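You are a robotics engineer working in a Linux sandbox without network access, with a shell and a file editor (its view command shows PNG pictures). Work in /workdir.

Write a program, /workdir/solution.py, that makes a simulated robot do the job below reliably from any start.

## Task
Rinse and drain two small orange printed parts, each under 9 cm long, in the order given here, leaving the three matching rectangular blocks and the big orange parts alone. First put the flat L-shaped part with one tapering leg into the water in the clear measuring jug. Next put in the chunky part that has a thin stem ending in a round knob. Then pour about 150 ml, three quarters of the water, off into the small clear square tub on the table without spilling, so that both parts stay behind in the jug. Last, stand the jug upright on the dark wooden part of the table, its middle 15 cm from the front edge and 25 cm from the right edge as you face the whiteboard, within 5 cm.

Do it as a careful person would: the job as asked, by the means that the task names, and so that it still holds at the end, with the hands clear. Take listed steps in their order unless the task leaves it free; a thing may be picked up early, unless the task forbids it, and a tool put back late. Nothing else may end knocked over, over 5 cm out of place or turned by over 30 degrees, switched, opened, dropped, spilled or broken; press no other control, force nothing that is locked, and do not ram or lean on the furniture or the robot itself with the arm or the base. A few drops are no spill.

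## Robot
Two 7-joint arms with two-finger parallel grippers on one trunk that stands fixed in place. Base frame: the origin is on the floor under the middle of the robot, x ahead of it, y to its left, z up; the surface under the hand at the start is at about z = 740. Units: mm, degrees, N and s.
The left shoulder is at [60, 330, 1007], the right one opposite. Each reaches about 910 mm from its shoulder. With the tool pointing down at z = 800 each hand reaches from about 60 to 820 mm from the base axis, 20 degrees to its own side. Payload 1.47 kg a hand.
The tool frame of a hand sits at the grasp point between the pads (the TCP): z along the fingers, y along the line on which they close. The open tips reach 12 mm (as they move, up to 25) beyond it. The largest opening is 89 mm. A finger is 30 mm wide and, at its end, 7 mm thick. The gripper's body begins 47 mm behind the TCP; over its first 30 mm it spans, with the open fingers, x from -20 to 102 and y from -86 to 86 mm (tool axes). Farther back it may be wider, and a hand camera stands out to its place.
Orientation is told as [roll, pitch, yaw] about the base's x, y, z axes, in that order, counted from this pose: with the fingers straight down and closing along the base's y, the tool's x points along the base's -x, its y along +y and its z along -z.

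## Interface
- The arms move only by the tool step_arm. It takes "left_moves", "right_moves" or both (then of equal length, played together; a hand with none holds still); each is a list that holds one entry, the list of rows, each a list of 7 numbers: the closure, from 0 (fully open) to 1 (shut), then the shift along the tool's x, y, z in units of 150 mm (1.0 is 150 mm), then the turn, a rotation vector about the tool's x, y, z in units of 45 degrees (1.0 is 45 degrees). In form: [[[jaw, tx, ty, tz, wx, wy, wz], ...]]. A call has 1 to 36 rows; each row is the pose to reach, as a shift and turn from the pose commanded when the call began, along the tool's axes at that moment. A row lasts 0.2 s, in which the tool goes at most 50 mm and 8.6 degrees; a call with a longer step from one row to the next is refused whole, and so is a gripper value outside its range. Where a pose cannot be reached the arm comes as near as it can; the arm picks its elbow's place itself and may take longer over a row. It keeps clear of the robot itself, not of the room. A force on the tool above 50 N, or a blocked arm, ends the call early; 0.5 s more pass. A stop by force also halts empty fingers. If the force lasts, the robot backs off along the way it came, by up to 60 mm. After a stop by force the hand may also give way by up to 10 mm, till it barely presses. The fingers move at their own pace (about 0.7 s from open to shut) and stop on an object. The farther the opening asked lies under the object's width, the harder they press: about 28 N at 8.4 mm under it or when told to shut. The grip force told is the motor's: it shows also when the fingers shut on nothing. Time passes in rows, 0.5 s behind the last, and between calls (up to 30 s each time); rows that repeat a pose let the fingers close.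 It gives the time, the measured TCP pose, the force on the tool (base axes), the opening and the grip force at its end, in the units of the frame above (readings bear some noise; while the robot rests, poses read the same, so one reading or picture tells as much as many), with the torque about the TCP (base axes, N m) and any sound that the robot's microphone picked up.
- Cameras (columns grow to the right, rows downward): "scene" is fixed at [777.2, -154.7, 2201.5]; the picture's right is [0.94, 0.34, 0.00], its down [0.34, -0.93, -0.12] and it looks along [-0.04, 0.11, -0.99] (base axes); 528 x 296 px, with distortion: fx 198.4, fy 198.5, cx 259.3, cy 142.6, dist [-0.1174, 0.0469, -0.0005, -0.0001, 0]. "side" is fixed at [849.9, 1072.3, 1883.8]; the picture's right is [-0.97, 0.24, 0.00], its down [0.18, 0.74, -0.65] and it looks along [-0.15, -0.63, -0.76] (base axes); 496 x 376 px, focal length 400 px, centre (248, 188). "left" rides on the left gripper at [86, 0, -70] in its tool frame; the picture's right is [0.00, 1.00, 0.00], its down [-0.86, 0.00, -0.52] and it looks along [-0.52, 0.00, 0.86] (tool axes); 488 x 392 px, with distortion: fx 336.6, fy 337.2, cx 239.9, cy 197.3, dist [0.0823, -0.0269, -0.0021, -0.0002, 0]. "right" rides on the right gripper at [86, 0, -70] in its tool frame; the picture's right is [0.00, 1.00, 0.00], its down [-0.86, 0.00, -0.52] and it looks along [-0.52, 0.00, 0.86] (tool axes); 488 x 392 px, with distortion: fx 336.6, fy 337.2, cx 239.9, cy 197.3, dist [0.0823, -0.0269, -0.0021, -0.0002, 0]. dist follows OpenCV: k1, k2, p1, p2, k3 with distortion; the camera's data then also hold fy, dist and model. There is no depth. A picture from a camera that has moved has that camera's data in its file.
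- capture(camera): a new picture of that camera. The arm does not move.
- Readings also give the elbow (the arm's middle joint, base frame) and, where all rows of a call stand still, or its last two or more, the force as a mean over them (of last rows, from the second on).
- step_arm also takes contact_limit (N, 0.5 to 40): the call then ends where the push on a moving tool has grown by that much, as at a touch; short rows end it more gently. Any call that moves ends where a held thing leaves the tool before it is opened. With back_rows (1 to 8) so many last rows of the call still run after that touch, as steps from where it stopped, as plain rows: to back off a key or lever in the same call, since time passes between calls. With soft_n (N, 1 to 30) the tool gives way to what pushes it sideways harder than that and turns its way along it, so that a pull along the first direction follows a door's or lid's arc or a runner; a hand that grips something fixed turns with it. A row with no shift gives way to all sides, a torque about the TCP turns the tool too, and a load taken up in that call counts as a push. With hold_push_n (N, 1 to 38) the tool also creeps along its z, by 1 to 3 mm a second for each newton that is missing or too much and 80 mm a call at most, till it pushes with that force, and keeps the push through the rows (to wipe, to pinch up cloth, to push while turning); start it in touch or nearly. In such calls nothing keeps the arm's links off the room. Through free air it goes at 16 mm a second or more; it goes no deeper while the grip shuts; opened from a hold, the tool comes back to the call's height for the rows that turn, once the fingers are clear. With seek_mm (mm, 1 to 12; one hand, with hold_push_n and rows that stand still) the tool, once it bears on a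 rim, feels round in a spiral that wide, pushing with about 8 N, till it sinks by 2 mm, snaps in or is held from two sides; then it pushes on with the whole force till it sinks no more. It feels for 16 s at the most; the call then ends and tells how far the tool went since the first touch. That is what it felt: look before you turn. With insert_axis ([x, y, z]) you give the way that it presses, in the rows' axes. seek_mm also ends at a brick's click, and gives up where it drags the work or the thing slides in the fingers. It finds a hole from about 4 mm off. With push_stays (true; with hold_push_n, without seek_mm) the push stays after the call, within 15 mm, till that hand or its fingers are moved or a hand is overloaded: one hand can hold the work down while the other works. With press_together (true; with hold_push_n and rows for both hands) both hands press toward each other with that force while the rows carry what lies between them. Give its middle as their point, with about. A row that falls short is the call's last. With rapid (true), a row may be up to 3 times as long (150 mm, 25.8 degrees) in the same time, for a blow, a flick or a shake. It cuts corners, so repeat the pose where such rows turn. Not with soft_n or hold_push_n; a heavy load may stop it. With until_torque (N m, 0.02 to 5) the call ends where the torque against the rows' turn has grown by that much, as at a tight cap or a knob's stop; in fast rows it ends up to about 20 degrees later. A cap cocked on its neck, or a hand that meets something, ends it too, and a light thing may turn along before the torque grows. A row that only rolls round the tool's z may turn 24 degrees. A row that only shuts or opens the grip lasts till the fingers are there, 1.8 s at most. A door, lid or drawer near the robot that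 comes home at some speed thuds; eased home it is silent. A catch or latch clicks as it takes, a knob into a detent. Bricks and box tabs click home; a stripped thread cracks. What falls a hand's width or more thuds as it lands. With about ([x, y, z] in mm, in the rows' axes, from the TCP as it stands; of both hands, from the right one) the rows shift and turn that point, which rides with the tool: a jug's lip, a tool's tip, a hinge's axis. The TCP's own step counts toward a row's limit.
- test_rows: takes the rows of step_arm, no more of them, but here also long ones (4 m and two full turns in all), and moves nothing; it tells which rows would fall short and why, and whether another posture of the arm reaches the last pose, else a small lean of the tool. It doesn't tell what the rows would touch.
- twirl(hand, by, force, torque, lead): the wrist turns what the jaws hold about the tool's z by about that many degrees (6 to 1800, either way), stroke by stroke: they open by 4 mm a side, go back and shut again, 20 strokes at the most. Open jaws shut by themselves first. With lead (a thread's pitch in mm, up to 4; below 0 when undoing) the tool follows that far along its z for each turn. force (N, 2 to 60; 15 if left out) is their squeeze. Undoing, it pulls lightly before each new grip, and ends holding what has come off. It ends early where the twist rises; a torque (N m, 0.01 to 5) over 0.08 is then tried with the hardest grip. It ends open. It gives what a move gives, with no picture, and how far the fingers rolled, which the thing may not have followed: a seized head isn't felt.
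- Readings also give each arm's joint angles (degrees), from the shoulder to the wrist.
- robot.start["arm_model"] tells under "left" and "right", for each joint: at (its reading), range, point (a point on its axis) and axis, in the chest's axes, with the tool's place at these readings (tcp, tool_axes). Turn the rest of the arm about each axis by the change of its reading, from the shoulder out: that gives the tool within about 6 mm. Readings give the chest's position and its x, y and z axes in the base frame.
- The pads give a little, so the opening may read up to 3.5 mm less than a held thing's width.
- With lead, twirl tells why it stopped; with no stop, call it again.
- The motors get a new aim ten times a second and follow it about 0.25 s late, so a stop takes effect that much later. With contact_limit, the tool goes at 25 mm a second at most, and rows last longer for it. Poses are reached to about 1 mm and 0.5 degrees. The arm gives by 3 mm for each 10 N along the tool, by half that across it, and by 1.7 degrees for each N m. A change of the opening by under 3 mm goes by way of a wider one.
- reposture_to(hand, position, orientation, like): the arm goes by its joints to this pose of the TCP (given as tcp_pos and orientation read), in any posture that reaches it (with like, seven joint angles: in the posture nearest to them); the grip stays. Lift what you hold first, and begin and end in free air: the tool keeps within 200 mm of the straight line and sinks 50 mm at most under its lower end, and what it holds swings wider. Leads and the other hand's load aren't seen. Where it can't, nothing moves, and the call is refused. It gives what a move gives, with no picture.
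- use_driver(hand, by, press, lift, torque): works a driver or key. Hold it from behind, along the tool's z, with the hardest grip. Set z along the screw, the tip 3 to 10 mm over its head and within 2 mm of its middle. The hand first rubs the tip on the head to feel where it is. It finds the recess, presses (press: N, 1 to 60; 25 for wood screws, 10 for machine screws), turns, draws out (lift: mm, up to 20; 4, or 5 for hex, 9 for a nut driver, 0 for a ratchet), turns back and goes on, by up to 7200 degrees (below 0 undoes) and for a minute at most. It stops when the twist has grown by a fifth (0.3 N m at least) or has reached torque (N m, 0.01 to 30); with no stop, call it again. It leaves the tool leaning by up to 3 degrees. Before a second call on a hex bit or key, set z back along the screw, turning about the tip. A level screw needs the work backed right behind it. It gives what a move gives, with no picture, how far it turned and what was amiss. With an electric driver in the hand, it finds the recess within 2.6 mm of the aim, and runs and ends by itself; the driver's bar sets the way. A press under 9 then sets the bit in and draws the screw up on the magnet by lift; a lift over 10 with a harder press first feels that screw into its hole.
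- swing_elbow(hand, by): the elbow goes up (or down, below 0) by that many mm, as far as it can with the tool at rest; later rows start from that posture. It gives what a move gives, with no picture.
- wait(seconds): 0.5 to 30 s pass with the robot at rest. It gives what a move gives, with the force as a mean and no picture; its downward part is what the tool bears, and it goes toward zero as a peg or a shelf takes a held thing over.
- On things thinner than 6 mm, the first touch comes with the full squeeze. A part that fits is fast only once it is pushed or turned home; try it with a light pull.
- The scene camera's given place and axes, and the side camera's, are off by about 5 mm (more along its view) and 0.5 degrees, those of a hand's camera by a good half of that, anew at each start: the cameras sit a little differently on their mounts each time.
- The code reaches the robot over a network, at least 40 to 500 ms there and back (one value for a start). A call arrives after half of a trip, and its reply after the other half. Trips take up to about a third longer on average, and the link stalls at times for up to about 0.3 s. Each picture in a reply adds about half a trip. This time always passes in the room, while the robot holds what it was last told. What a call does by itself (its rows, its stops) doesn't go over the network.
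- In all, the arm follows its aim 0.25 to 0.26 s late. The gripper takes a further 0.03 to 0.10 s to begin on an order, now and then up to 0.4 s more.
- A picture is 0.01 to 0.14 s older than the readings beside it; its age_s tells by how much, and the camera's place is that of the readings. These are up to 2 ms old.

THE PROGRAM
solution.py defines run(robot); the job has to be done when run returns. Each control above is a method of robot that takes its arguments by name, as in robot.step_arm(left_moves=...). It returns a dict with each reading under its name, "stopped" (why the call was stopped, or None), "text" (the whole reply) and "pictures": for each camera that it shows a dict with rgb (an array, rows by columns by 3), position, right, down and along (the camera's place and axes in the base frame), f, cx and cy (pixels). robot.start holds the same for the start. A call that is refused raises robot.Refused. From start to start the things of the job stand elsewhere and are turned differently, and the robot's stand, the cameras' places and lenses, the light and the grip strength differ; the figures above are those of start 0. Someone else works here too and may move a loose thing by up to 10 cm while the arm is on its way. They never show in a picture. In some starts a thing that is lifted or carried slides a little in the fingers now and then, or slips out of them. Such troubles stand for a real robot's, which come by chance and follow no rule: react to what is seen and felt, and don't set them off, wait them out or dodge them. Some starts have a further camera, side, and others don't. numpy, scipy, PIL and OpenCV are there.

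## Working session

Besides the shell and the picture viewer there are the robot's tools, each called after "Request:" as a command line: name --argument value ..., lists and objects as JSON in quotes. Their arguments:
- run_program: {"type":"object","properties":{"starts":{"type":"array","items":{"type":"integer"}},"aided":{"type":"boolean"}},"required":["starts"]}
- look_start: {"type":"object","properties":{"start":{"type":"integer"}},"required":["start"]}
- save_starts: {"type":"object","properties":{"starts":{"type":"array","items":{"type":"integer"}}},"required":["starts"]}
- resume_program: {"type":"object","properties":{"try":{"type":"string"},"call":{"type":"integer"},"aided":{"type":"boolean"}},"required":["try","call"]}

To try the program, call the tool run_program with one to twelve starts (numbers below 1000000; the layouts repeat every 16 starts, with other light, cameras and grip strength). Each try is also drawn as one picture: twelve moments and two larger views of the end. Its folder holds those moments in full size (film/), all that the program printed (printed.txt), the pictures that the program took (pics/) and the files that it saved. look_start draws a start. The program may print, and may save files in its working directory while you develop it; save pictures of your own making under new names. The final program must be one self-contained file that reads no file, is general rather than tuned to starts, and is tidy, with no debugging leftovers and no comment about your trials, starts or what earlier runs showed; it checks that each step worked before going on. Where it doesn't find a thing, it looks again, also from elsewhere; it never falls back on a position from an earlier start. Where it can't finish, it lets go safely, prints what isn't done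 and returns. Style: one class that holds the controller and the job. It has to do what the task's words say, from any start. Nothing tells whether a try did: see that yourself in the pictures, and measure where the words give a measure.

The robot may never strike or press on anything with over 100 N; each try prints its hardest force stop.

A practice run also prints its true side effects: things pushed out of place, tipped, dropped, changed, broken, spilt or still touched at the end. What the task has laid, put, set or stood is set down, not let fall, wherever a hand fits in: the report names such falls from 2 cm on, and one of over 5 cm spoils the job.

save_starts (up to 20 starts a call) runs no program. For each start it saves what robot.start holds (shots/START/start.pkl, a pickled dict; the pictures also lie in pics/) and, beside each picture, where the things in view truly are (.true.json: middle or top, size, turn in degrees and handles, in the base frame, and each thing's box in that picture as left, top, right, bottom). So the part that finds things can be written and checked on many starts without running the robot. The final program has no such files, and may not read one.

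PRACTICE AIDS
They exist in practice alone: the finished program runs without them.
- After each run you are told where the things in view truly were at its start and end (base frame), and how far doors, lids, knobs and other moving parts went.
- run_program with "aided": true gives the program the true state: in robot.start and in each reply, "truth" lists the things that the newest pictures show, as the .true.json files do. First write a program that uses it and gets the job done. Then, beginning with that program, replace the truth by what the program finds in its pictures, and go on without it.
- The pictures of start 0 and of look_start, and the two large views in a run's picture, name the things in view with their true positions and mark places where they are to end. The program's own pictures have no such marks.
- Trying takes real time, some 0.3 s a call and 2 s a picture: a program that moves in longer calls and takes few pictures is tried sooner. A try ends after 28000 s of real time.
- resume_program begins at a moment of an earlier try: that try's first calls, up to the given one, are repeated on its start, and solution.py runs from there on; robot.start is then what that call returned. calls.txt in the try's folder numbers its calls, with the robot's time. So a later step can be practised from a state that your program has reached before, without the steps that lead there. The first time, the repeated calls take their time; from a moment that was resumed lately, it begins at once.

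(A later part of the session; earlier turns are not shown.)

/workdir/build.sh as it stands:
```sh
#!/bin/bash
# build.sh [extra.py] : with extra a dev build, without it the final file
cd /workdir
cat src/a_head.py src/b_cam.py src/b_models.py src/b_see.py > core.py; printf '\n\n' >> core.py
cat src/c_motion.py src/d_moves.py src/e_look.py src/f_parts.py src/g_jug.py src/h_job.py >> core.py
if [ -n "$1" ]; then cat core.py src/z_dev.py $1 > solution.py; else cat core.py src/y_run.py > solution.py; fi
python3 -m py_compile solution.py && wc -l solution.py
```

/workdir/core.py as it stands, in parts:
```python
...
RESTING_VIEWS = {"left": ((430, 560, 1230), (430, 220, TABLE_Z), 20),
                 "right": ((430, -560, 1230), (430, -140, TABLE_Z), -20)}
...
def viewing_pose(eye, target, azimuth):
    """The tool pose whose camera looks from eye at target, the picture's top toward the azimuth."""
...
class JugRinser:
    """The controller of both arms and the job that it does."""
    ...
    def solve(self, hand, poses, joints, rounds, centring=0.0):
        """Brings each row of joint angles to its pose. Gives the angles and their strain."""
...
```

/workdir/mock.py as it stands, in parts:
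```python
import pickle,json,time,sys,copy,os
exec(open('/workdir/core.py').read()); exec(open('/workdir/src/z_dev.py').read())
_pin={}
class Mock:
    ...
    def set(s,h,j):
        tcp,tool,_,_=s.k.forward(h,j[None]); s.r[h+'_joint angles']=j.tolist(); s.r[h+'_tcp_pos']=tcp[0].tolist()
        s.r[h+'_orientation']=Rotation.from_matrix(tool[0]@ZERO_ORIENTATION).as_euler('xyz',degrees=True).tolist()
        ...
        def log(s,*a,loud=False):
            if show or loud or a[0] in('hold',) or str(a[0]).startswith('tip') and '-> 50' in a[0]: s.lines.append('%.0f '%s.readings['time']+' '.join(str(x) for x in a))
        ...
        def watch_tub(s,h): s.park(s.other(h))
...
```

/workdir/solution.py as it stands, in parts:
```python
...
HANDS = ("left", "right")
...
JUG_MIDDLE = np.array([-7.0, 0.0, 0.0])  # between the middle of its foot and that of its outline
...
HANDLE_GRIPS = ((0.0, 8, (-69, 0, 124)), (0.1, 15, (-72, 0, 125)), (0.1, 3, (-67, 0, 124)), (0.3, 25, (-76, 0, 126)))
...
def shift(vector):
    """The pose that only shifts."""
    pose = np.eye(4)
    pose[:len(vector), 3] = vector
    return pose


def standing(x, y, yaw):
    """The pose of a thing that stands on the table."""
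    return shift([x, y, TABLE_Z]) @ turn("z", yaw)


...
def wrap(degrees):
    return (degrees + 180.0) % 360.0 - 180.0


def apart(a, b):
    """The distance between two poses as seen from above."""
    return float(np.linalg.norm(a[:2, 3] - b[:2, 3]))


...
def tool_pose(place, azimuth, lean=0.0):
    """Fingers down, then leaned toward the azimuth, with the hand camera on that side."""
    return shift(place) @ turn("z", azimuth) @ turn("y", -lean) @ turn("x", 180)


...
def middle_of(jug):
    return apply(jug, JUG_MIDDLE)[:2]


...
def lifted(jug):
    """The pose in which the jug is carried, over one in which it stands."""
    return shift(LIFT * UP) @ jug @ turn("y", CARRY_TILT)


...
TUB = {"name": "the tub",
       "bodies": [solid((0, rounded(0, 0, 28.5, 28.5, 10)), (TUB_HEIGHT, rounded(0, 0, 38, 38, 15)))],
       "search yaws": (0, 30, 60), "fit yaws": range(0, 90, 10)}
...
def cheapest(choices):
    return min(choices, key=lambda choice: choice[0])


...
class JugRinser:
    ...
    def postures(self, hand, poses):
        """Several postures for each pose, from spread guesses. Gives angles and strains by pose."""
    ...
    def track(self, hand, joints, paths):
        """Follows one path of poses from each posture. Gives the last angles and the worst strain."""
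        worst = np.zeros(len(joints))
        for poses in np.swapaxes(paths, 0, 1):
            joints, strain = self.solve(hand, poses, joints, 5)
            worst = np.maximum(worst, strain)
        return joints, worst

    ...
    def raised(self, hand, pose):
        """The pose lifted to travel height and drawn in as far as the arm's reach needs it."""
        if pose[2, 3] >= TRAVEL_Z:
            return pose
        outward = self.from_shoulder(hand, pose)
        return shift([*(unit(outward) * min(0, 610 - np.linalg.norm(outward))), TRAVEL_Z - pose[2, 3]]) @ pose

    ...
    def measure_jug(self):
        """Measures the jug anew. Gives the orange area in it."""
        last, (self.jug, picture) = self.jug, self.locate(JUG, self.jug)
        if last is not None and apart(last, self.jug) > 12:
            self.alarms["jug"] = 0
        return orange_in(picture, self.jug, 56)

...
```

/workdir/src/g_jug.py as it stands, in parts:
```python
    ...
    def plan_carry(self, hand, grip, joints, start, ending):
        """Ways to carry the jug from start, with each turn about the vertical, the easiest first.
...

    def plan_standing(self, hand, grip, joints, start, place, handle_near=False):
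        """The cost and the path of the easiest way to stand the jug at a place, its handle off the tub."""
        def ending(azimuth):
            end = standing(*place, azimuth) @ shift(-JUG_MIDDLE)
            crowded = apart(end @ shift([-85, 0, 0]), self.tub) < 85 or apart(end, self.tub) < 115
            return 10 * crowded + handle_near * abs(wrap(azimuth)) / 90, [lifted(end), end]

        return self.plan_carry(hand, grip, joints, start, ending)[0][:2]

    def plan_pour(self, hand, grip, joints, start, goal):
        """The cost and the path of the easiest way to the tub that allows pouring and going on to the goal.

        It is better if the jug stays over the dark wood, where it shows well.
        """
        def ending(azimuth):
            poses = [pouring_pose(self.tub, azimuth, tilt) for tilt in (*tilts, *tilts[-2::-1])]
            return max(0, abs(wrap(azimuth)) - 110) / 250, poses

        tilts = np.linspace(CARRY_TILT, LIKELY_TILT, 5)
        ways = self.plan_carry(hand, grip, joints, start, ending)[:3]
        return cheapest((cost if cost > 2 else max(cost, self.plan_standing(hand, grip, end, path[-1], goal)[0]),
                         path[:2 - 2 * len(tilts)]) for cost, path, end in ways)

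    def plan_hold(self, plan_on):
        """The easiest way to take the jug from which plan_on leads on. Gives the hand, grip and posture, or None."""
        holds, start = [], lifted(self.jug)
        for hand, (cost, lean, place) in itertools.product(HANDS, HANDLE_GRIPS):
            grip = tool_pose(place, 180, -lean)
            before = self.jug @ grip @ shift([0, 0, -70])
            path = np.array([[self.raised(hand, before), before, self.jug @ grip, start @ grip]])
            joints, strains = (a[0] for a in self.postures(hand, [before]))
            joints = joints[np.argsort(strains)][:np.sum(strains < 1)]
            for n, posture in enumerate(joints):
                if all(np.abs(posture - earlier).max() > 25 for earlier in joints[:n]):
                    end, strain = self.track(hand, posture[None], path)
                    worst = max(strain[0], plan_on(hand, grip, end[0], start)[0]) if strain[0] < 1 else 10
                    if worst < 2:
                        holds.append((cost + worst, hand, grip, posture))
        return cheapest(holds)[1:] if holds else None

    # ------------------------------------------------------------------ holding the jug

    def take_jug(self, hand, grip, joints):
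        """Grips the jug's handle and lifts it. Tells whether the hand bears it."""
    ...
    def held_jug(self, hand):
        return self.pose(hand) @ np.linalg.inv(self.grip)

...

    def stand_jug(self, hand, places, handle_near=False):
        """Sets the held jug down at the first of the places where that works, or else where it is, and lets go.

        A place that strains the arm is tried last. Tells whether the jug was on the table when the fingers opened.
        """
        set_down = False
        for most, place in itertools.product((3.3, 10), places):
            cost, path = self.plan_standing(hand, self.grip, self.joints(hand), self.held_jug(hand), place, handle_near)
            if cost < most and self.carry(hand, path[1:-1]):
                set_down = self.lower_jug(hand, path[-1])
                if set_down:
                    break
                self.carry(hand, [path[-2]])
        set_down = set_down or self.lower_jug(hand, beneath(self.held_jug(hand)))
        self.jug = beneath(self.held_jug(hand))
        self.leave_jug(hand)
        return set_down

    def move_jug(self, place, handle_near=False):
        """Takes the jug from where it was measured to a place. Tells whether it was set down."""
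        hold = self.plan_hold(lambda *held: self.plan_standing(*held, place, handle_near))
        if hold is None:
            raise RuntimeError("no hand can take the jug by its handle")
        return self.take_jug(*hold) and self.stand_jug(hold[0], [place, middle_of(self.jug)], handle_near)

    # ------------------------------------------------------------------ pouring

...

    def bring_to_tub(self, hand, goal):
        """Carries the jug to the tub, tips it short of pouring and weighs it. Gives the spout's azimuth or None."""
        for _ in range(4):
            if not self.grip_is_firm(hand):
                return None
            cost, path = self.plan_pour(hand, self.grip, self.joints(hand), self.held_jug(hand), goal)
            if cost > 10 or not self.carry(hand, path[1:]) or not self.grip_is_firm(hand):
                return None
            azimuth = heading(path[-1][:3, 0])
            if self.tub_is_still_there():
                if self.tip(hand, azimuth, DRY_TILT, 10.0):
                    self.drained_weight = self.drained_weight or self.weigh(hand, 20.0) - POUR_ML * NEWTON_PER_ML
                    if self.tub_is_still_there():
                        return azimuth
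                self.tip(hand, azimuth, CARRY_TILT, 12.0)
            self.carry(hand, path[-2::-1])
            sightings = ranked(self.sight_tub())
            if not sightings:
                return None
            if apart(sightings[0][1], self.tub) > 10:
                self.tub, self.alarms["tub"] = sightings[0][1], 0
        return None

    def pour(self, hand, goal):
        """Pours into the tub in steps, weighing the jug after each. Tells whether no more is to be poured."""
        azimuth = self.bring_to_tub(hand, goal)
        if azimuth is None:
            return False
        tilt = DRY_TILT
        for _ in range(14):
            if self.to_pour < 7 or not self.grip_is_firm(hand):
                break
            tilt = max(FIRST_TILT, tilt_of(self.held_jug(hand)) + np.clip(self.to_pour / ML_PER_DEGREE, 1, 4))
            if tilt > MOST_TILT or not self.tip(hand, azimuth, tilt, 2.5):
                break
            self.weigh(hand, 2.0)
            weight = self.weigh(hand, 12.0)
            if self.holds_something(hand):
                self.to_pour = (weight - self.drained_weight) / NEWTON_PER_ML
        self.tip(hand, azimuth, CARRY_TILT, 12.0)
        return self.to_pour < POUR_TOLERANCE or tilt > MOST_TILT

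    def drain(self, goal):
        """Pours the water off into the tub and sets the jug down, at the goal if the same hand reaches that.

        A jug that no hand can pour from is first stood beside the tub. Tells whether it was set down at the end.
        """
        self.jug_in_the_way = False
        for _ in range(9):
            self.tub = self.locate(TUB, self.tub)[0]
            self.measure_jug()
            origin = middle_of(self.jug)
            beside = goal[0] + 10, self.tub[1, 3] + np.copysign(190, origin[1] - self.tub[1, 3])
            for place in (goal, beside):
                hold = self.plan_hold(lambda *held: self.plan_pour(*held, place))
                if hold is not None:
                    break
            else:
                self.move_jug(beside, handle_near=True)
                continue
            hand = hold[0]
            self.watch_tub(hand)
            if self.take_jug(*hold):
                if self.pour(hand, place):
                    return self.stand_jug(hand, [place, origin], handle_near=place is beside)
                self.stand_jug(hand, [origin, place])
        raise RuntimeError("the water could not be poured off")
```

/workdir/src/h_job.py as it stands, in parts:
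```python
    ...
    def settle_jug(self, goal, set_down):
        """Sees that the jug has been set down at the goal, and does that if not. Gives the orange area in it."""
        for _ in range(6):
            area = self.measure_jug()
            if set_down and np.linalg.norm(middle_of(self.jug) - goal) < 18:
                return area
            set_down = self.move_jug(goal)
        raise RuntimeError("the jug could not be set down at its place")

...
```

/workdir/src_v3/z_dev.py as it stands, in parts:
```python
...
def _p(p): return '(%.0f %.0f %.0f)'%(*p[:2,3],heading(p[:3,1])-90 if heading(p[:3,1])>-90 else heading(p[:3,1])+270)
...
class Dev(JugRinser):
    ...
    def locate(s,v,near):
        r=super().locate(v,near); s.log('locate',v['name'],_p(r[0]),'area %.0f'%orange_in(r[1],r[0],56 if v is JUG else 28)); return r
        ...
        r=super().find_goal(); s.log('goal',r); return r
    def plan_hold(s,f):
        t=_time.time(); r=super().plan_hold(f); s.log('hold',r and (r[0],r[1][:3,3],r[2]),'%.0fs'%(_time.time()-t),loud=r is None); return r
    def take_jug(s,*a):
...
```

```bash
cd /workdir && python3 - <<'EOF'
def rep(p,a,b):
    s=open(p).read(); assert s.count(a)==1,(p,a,s.count(a)); open(p,'w').write(s.replace(a,b))
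def between(p,a,b,new):
    s=open(p).read(); i=s.index(a); j=s.index(b,i) if b else len(s); open(p,'w').write(s[:i]+new+s[j:])
g='src/g_jug.py'
between(g,'    def plan_standing(','    def plan_pour(','''    def plan_standing(self, hand, grip, joints, start, place):
        """The cost and the path of the easiest way to stand the jug at a place, its handle off the tub.

        A place is an x and a y, and may add the azimuth toward which the spout should roughly point.
        """
        def ending(azimuth):
            end = standing(*place[:2], azimuth) @ shift(-JUG_MIDDLE)
            crowded = apart(end @ shift([-85, 0, 0]), self.tub) < 85 or apart(end, self.tub) < 115
            askew = sum(max(0, abs(wrap(azimuth - wish)) - 45) for wish in place[2:])
            return 10 * crowded + askew / 30, [lifted(end), end]

        return self.plan_carry(hand, grip, joints, start, ending)[0][:2]

''')
rep(g,'''    def plan_pour(self, hand, grip, joints, start, goal):
        """The cost and the path of the easiest way to the tub that allows pouring and going on to the goal.''',
'''    def plan_pour(self, hand, grip, joints, start, place):
        """The cost and the path of the easiest way to the tub that allows pouring and going on to a place.''')
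rep(g,'self.plan_standing(hand, grip, end, path[-1], goal)[0]','self.plan_standing(hand, grip, end, path[-1], place)[0]')
between(g,'    def plan_hold(','    # ------------------------------------------------------------------ holding','''    def ways_to_take_jug(self):
        """The ways to grip and lift the jug, as cost, strain, hand, grip, first posture and last posture."""
        for hand, (cost, lean, point) in itertools.product(HANDS, HANDLE_GRIPS):
            grip = tool_pose(point, 180, -lean)
            before = self.jug @ grip @ shift([0, 0, -70])
            path = np.array([[self.raised(hand, before), before, self.jug @ grip, lifted(self.jug) @ grip]])
            joints, strains = (a[0] for a in self.postures(hand, [before]))
            joints = joints[np.argsort(strains)][:np.sum(strains < 1)]
            for n, posture in enumerate(joints):
                if all(np.abs(posture - earlier).max() > 25 for earlier in joints[:n]):
                    end, strain = self.track(hand, posture[None], path)
                    if strain[0] < 1:
                        yield cost, strain[0], hand, grip, posture, end[0]

    def plan_hold(self, plan_on, places):
        """The first of the places to which plan_on leads, and the easiest hold for that.

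        Gives the place, the hand, the grip and the posture, or None.
        """
        ways = list(self.ways_to_take_jug())
        for place in places:
            holds = []
            for cost, strain, hand, grip, posture, end in ways:
                worst = max(strain, plan_on(hand, grip, end, lifted(self.jug), place)[0])
                if worst < 2:
                    holds.append((cost + worst, place, hand, grip, posture))
            if holds:
                return cheapest(holds)[1:]
        return None

    def handover_place(self, goal):
        """A place for the jug off the tub, in front of the robot and with the handle where both hands reach it."""
        tub_y = self.tub[1, 3]
        return goal[0] + 10, tub_y - np.copysign(max(190, abs(tub_y)), tub_y), 180

''')
rep(g,'def stand_jug(self, hand, places, handle_near=False):','def stand_jug(self, hand, places):')
rep(g,'self.held_jug(hand), place, handle_near)','self.held_jug(hand), place)')
between(g,'    def move_jug(','    # ------------------------------------------------------------------ pouring','''    def move_jug(self, places):
        """Takes the measured jug to the first of the places that a hand can reach. Tells whether it was set down."""
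        hold = self.plan_hold(self.plan_standing, places)
        if hold is None:
            raise RuntimeError("no hand can take the jug by its handle")
        place, hand, grip, joints = hold
        return self.take_jug(hand, grip, joints) and self.stand_jug(hand, [place, middle_of(self.jug)])

''')
rep(g,'def bring_to_tub(self, hand, goal):','def bring_to_tub(self, hand, next_place):')
rep(g,'self.held_jug(hand), goal)\n            if cost > 10','self.held_jug(hand), next_place)\n            if cost > 10')
rep(g,'def pour(self, hand, goal):','def pour(self, hand, next_place):')
rep(g,'self.bring_to_tub(hand, goal)','self.bring_to_tub(hand, next_place)')
between(g,'    def drain(',None,'''    def drain(self, goal):
        """Pours the water off into the tub and sets the jug down, at the goal if the same hand reaches that.

        A jug that no hand can pour from is moved first. Tells whether it was set down at the end.
        """
        self.jug_in_the_way = False
        for _ in range(9):
            self.tub = self.locate(TUB, self.tub)[0]
            self.measure_jug()
            hold = self.plan_hold(self.plan_pour, [goal, self.handover_place(goal)])
            if hold is None:
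                self.move_jug([self.handover_place(goal)])
                continue
            place, hand, grip, joints = hold
            self.watch_tub(hand)
            if self.take_jug(hand, grip, joints):
                if self.pour(hand, place):
                    return self.stand_jug(hand, [place, middle_of(self.jug)])
                self.stand_jug(hand, [middle_of(self.jug), place])
        raise RuntimeError("the water could not be poured off")
''')
rep('src/h_job.py','self.move_jug(goal)','self.move_jug([goal, self.handover_place(goal)])')
rep('src/z_dev.py',"""    def plan_hold(s,f):
        t=_time.time(); r=super().plan_hold(f); s.log('hold',r and (r[0],r[1][:3,3],r[2]),""","""    def plan_hold(s,*a):
        t=_time.time(); r=super().plan_hold(*a); s.log('hold',r and (np.array(r[0]),r[1],r[2][:3,3],r[3]),""")
EOF
./build.sh; awk 'length>120{print FILENAME": "FNR": "length}' solution.py; (OMP_NUM_THREADS=1 timeout 560 python3 mock.py 5 6 > m_a.txt 2>&1; OMP_NUM_THREADS=1 timeout 480 python3 mock.py move tub 0 100 0 2 3 5 10 >> m_a.txt 2>&1) & OMP_NUM_THREADS=1 timeout 560 python3 mock.py move tub 0 100 0 4 12 13 14 15 > m_b.txt 2>&1; wait; cat m_a.txt m_b.txt | sed 's/array//g; s/  */ /g' | cut -c1-130
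```

```text
1261 solution.py
== 5 (512 -195 91) (455 269 73) (655 215 -100) (845 -189 141)
The job is done. By weight, 146 ml were poured off.
 132 hold None 2s
 132 hold (([430., 0., 180.]), 'right', ([-69., 0., 124.]), ([ 9., -0., -6., 124., 10., 57., 87.])) 1s
 182 hold (([430., 0., 180.]), 'left', ([-72., 0., 125.]), ([38., 36., 1., 70., 2., 88., 10.])) 10s
 216 tip az -109 -> 50.0 True [ 7. -11. 1. 134. -41. 58. 102.]
 299 poured True 146 ml
 325 hold (([ 420., -270.]), 'right', ([-72., 0., 125.]), ([39., 37., 1., 69., 2., 89., 8.])) 2s
 end 384 s, cpu 39, worst 0.31 [-0. 0.]
== 2 (482 -110 90) (423 262 -146) (672 304 -131) (770 -200 -118)
The job is done. By weight, 146 ml were poured off.
 133 hold (([430., 0., 180.]), 'left', ([-67., 0., 124.]), ([ 55., 46., -7., 56., 3., 81., -41.])) 4s
 167 tip az 90 -> 50.0 True [ 30. -17. -23. 142. 49. 58. -112.]
 250 poured True 146 ml
 276 hold (([ 420., -270.]), 'right', ([-69., 0., 124.]), ([ 36., 15., -5., 104., 9., 66., 57.])) 2s
 end 333 s, cpu 28, worst 0.33 [-0. -0.]
== 3 (532 -110 90) (487 263 -13) (761 242 118) (745 -25 -159)
The job is done. By weight, 146 ml were poured off.
 148 hold None 2s
 148 hold (([480., 0., 180.]), 'right', ([-69., 0., 124.]), ([ 22., 5., -9., 117., 10., 56., 98.])) 1s
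 197 hold (([480., 0., 180.]), 'left', ([-69., 0., 124.]), ([37., 36., 0., 71., 1., 81., 7.])) 8s
 229 tip az 110 -> 50.0 True [ 22. -6. -13. 132. 54. 45. -98.]
 312 poured True 146 ml
 336 hold (([ 470., -270.]), 'right', ([-69., 0., 124.]), ([ -5., 29., 42., 92., -13., 70., 69.])) 2s
 end 393 s, cpu 34, worst 0.51 [-0. 0.]
== 5 (482 -110 90) (467 318 82) (699 187 -64) (762 -188 162)
The job is done. By weight, 146 ml were poured off.
 133 hold (([430., 0., 180.]), 'left', ([-67., 0., 124.]), ([ 55., 46., -7., 56., 3., 81., -41.])) 4s
 167 tip az 110 -> 50.0 True [ 25. -10. -25. 137. 56. 50. -108.]
 250 poured True 146 ml
 275 hold (([ 420., -270.]), 'right', ([-69., 0., 124.]), ([ 36., 15., -5., 104., 9., 66., 57.])) 2s
 end 333 s, cpu 20, worst 0.34 [-0. -0.]
== 10 (482 -110 90) (421 283 -121) (754 336 -80) (786 -158 -105)
The job is done. By weight, 146 ml were poured off.
 130 hold (([430., 0., 180.]), 'left', ([-67., 0., 124.]), ([ 55., 46., -7., 56., 3., 81., -41.])) 4s
 163 tip az 90 -> 50.0 True [ 28. -18. -25. 143. 47. 60. -113.]
 246 poured True 146 ml
 272 hold (([ 420., -270.]), 'right', ([-69., 0., 124.]), ([ -4., 18., 40., 104., -5., 66., 67.])) 2s
 end 330 s, cpu 20, worst 0.34 [-0. 0.]
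== 4 (473 -132 -45) (415 141 -6) (666 213 -8) (694 -127 -103)
The job is done. By weight, 146 ml were poured off.
 128 hold (([ 420., -270.]), 'right', ([-69., 0., 124.]), ([ 34., -4., 5., 128., -9., 56., -91.])) 3s
 157 tip az -65 -> 50.0 True [ 45. 23. 9. 96. 46. 49. -90.]
 240 poured True 146 ml
 end 274 s, cpu 23, worst 0.31 [-0. -0.]
== 12 (432 -60 90) (404 184 169) (647 353 132) (789 -96 154)
The job is done. By weight, 146 ml were poured off.
 135 hold (([ 370., -220.]), 'left', ([-67., 0., 124.]), ([ 47., 27., 7., 86., -5., 70., -36.])) 6s
 167 tip az 70 -> 50.0 True [ 26. -13. -9. 139. 50. 67. -119.]
 250 poured True 146 ml
 end 281 s, cpu 20, worst 0.39 [ 0. -0.]
== 13 (412 -11 -113) (370 260 179) (629 372 6) (658 18 23)
The job is done. By weight, 146 ml were poured off.
 135 hold (([ 370., -170.]), 'left', ([-69., 0., 124.]), ([ 37., 1., -5., 122., 10., 56., 93.])) 8s
 169 tip az -93 -> 50.0 True [ 34. -25. -13. 145. -45. 81. 126.]
 252 poured True 146 ml
 end 289 s, cpu 22, worst 0.34 [-0. -0.]
== 14 (418 -133 -118) (398 328 -49) (663 214 150) (632 -116 12)
The job is done. By weight, 146 ml were poured off.
 133 hold (([ 370., -270.]), 'left', ([-67., 0., 124.]), ([ 57., 19., -14., 99., 8., 62., 102.])) 7s
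 169 tip az -98 -> 50.0 True [ 52. -27. -39. 145. -64. 82. 125.]
 252 poured True 146 ml
 end 289 s, cpu 21, worst 1.45 [ 0. -0.]
== 15 (533 -60 90) (464 186 137) (747 271 29) (826 -111 98)
The job is done. By weight, 146 ml were poured off.
 137 hold (([ 469., -220.]), 'right', ([-67., 0., 124.]), ([ 34., 9., -13., 112., 6., 58., 108.])) 5s
 173 tip az -50 -> 50.0 True [ 32. 41. 25. 74. 34. 63. -94.]
 256 poured True 146 ml
 end 291 s, cpu 17, worst 0.34 [-0. 0.]
```

```bash
cd /workdir && export OMP_NUM_THREADS=1 && (python3 mock.py all > m_all.txt 2>&1; python3 mock.py 100 140 > m_rand.txt 2>&1) & cd /workdir && export OMP_NUM_THREADS=1 && python3 mock.py 140 196 > m_b.txt 2>&1; wait; echo finished
```

```text
Still running in the background as job /tmp/bash_jobs.1000/d1c9161ff1b7 (pid 7355).
```

```bash
cd /workdir && for f in m_all.txt m_rand.txt m_b.txt; do echo $f $(grep -c "^==" $f) $(grep -c "job is done" $f); grep -B1 "Stopped\|Not done\|Traceback" $f | cut -c1-150; done; echo; cat m_all.txt m_rand.txt m_b.txt | grep "^  end" | sed 's/.*worst //' | awk '$1>1.0' | tr '\n' ' '; echo; grep -c "0., 180.\]" m_all.txt m_rand.txt m_b.txt; grep -h "SHORT" m_all.txt m_rand.txt m_b.txt | head
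```

```text
m_all.txt 16 16
m_rand.txt 40 40
m_b.txt 56 55
== 15 (621 -76 58) (400 133 152) (725 356 -1) (754 -142 121)
Stopped: no hand can take the jug by its handle. Not done: pour the water off; stand the jug at its place; check the result.

1.45 [ 0. -0.] 1.01 [ 0. -0.] 
m_all.txt:0
m_rand.txt:6
m_b.txt:5
```

```bash
cd /workdir && cat > h3.py <<'EOF'
import sys
exec(open('/workdir/mock.py').read().split("if __name__")[0])
m=Mock(15); c=JugRinser(m); c.readings=m.r
for h in HANDS:
    p=viewing_pose(*RESTING_VIEWS[h]); j,s=c.postures(h,[p]); m.set(h,j[0][s[0].argmin()])
c.jug_in_the_way=False
for jug in (standing(621,-76,58),standing(630,-60,90),standing(630,-110,90),standing(600,-180,90),standing(600,-110,130)):
  print(_p(jug))
  for hand in HANDS:
    for k,lean,place in HANDLE_GRIPS:
        grip=tool_pose(place,180,-lean); before=jug@grip@shift([0,0,-70])
        path=[c.raised(hand,before),before,jug@grip,lifted(jug)@grip]
        j,s=(a[0] for a in c.postures(hand,[before])); j=j[np.argsort(s)][:1]
        out=[]
        for p in path:
            j,s=c.solve(hand,p,j,8); out.append('%.2f %s'%(s[0],j[0,[3,5,6]]))
        print('  ',hand,lean,*out)
EOF
OMP_NUM_THREADS=1 python3 h3.py
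```

```text
(621 -76 58)
   left 8 0.00 [ 72.  82. -77.] 11.21 [ 29.  91. -78.] 0.73 [ 42.  79. -78.] 10.90 [ 38.  92. -92.]
   left 15 0.00 [ 71.  84. -77.] 11.15 [ 31.  91. -78.] 1.12 [ 32.  86. -78.] 10.97 [ 36.  94. -93.]
   left 3 0.00 [ 72.  80. -79.] 1.45 [ 23.  93. -80.] 0.57 [ 47.  76. -79.] 10.96 [ 36.  93. -92.]
   left 25 0.04 [ 70.  86. -74.] 11.18 [ 30.  94. -76.] 11.14 [ 31.  88. -76.] 10.99 [ 35.  95. -92.]
   right 8 0.00 [100.  65. 134.] 0.00 [108.  54. 132.] 0.00 [111.  45. 129.] 11.04 [ 34. 114. 142.]
   right 15 0.00 [108.  57. 131.] 0.00 [116.  46. 126.] 0.00 [117.  37. 122.] 11.78 [ 14. 120. 144.]
   right 3 0.00 [ 93.  71. 138.] 0.00 [102.  60. 136.] 0.00 [106.  50. 135.] 11.23 [ 29. 118. 143.]
   right 25 0.00 [118.  48. 121.] 0.00 [125.  37. 113.] 0.08 [123.  29. 107.] 1.06 [ 33. 106. 145.]
(630 -60 90)
   left 8 0.00 [ 69.  87. -52.] 11.24 [ 29.  93. -52.] 11.24 [ 29.  87. -51.] 0.00 [ 69.  68. -72.]
   left 15 0.00 [ 65.  93. -51.] 11.36 [ 25.  97. -51.] 11.36 [ 25.  92. -50.] 0.05 [ 61.  74. -67.]
   left 3 0.00 [ 71.  82. -49.] 11.15 [ 31.  89. -50.] 11.15 [ 31.  84. -50.] 0.00 [ 75.  62. -72.]
   left 25 0.04 [ 61. 101. -46.] 11.53 [ 21. 104. -49.] 11.53 [ 21.  98. -50.] 2.18 [  4. 104. -57.]
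   right 8 0.00 [80. 76. 99.] 0.00 [89. 64. 97.] 0.00 [94. 55. 96.] 11.84 [ 13. 117. 114.]
   right 15 0.00 [84. 73. 94.] 0.00 [93. 62. 91.] 0.00 [96. 54. 89.] 11.18 [ 30. 107. 115.]
   right 3 0.00 [ 76.  78. 102.] 0.00 [ 87.  67. 101.] 0.00 [ 92.  57. 100.] 11.71 [ 16. 116. 113.]
   right 25 0.00 [88. 72. 87.] 0.00 [96. 62. 81.] 0.00 [99. 53. 80.] 0.70 [ 43.  97. 115.]
(630 -110 90)
   left 8 0.00 [ 68.  88. -40.] 11.26 [ 28.  94. -43.] 11.26 [ 28.  87. -44.] 0.08 [ 60.  67. -60.]
   left 15 0.00 [ 64.  96. -37.] 11.40 [ 24.  96. -44.] 11.40 [ 24.  89. -46.] 0.58 [ 46.  77. -58.]
   left 3 0.00 [ 71.  83. -43.] 11.16 [ 31.  89. -45.] 11.16 [ 31.  83. -46.] 0.00 [ 66.  61. -64.]
   left 25 0.08 [ 60. 104. -41.] 11.57 [ 20. 108. -45.] 11.57 [ 20. 100. -46.] 11.68 [ 17.  96. -54.]
   right 8 0.00 [83. 75. 95.] 0.00 [93. 64. 93.] 0.00 [98. 55. 91.] 0.89 [ 38. 105. 113.]
   right 15 0.00 [86. 74. 90.] 0.00 [95. 63. 87.] 0.00 [99. 54. 85.] 0.50 [ 48.  98. 113.]
   right 3 0.00 [81. 77. 98.] 0.00 [91. 65. 97.] 0.00 [96. 56. 96.] 1.45 [ 23. 113. 111.]
   right 25 0.00 [88. 74. 82.] 0.00 [97. 64. 77.] 0.00 [100.  55.  76.] 0.12 [ 59.  91. 112.]
(600 -180 90)
   left 8 0.00 [ 68.  88. -44.] 11.26 [ 28.  93. -44.] 11.26 [ 28.  87. -44.] 0.35 [ 53.  69. -59.]
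   left 15 0.00 [ 64.  95. -39.] 11.41 [ 24.  93. -42.] 11.41 [ 24.  87. -42.] 1.32 [ 26.  84. -52.]
   left 3 0.00 [ 71.  83. -45.] 11.16 [ 31.  89. -45.] 11.16 [ 31.  82. -44.] 0.03 [ 61.  62. -63.]
   left 25 0.14 [ 58. 106. -36.] 11.63 [ 18. 112. -40.] 11.63 [ 18. 104. -40.] 11.52 [ 21.  91. -48.]
   right 8 0.00 [95. 73. 90.] 0.00 [103.  61.  88.] 0.00 [108.  51.  86.] 0.00 [ 73.  91. 116.]
   right 15 0.00 [95. 73. 84.] 0.00 [104.  62.  80.] 0.00 [109.  52.  79.] 0.00 [ 76.  87. 114.]
   right 3 0.00 [94. 73. 94.] 0.00 [103.  62.  93.] 0.00 [108.  52.  91.] 0.00 [ 71.  94. 116.]
   right 25 0.00 [96. 76. 76.] 0.00 [104.  65.  71.] 0.00 [108.  56.  69.] 0.00 [ 81.  82. 111.]
(600 -110 130)
   left 8 0.00 [ 66.  91. -12.] 11.33 [ 26.  95. -11.] 11.33 [ 26.  89. -10.] 0.00 [ 89.  43. -18.]
   left 15 0.05 [ 61. 100.  -6.] 11.54 [ 20. 104.  -8.] 11.54 [20. 97. -9.] 12.56 [ -3. 138. -13.]
   left 3 0.00 [ 70.  84. -11.] 11.18 [ 30.  90. -10.] 11.18 [ 30.  84. -10.] 0.01 [ 96.  34. -20.]
   left 25 0.39 [ 52. 113.  -6.] 11.88 [ 11. 122.  -8.] 11.89 [ 11. 115.  -8.] 12.46 [ -3. 108. -11.]
   right 8 0.00 [70. 85. 59.] 0.00 [77. 75. 58.] 0.00 [85. 65. 57.] 0.00 [92. 70. 90.]
   right 15 0.00 [68. 90. 57.] 0.00 [69. 82. 55.] 0.00 [79. 71. 54.] 0.00 [89. 71. 85.]
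   right 3 0.00 [71. 82. 62.] 0.00 [82. 70. 61.] 0.00 [88. 60. 60.] 0.00 [93. 69. 94.]
   right 25 0.13 [65. 94. 64.] 0.30 [54. 91. 63.] 0.10 [70. 78. 63.] 0.08 [84. 77. 86.]
```

```bash
cd /workdir && ./build.sh && md5sum solution.py
```

```text
1261 solution.py
7a3ab8ec22f5779f326fea23ec244684  solution.py
```

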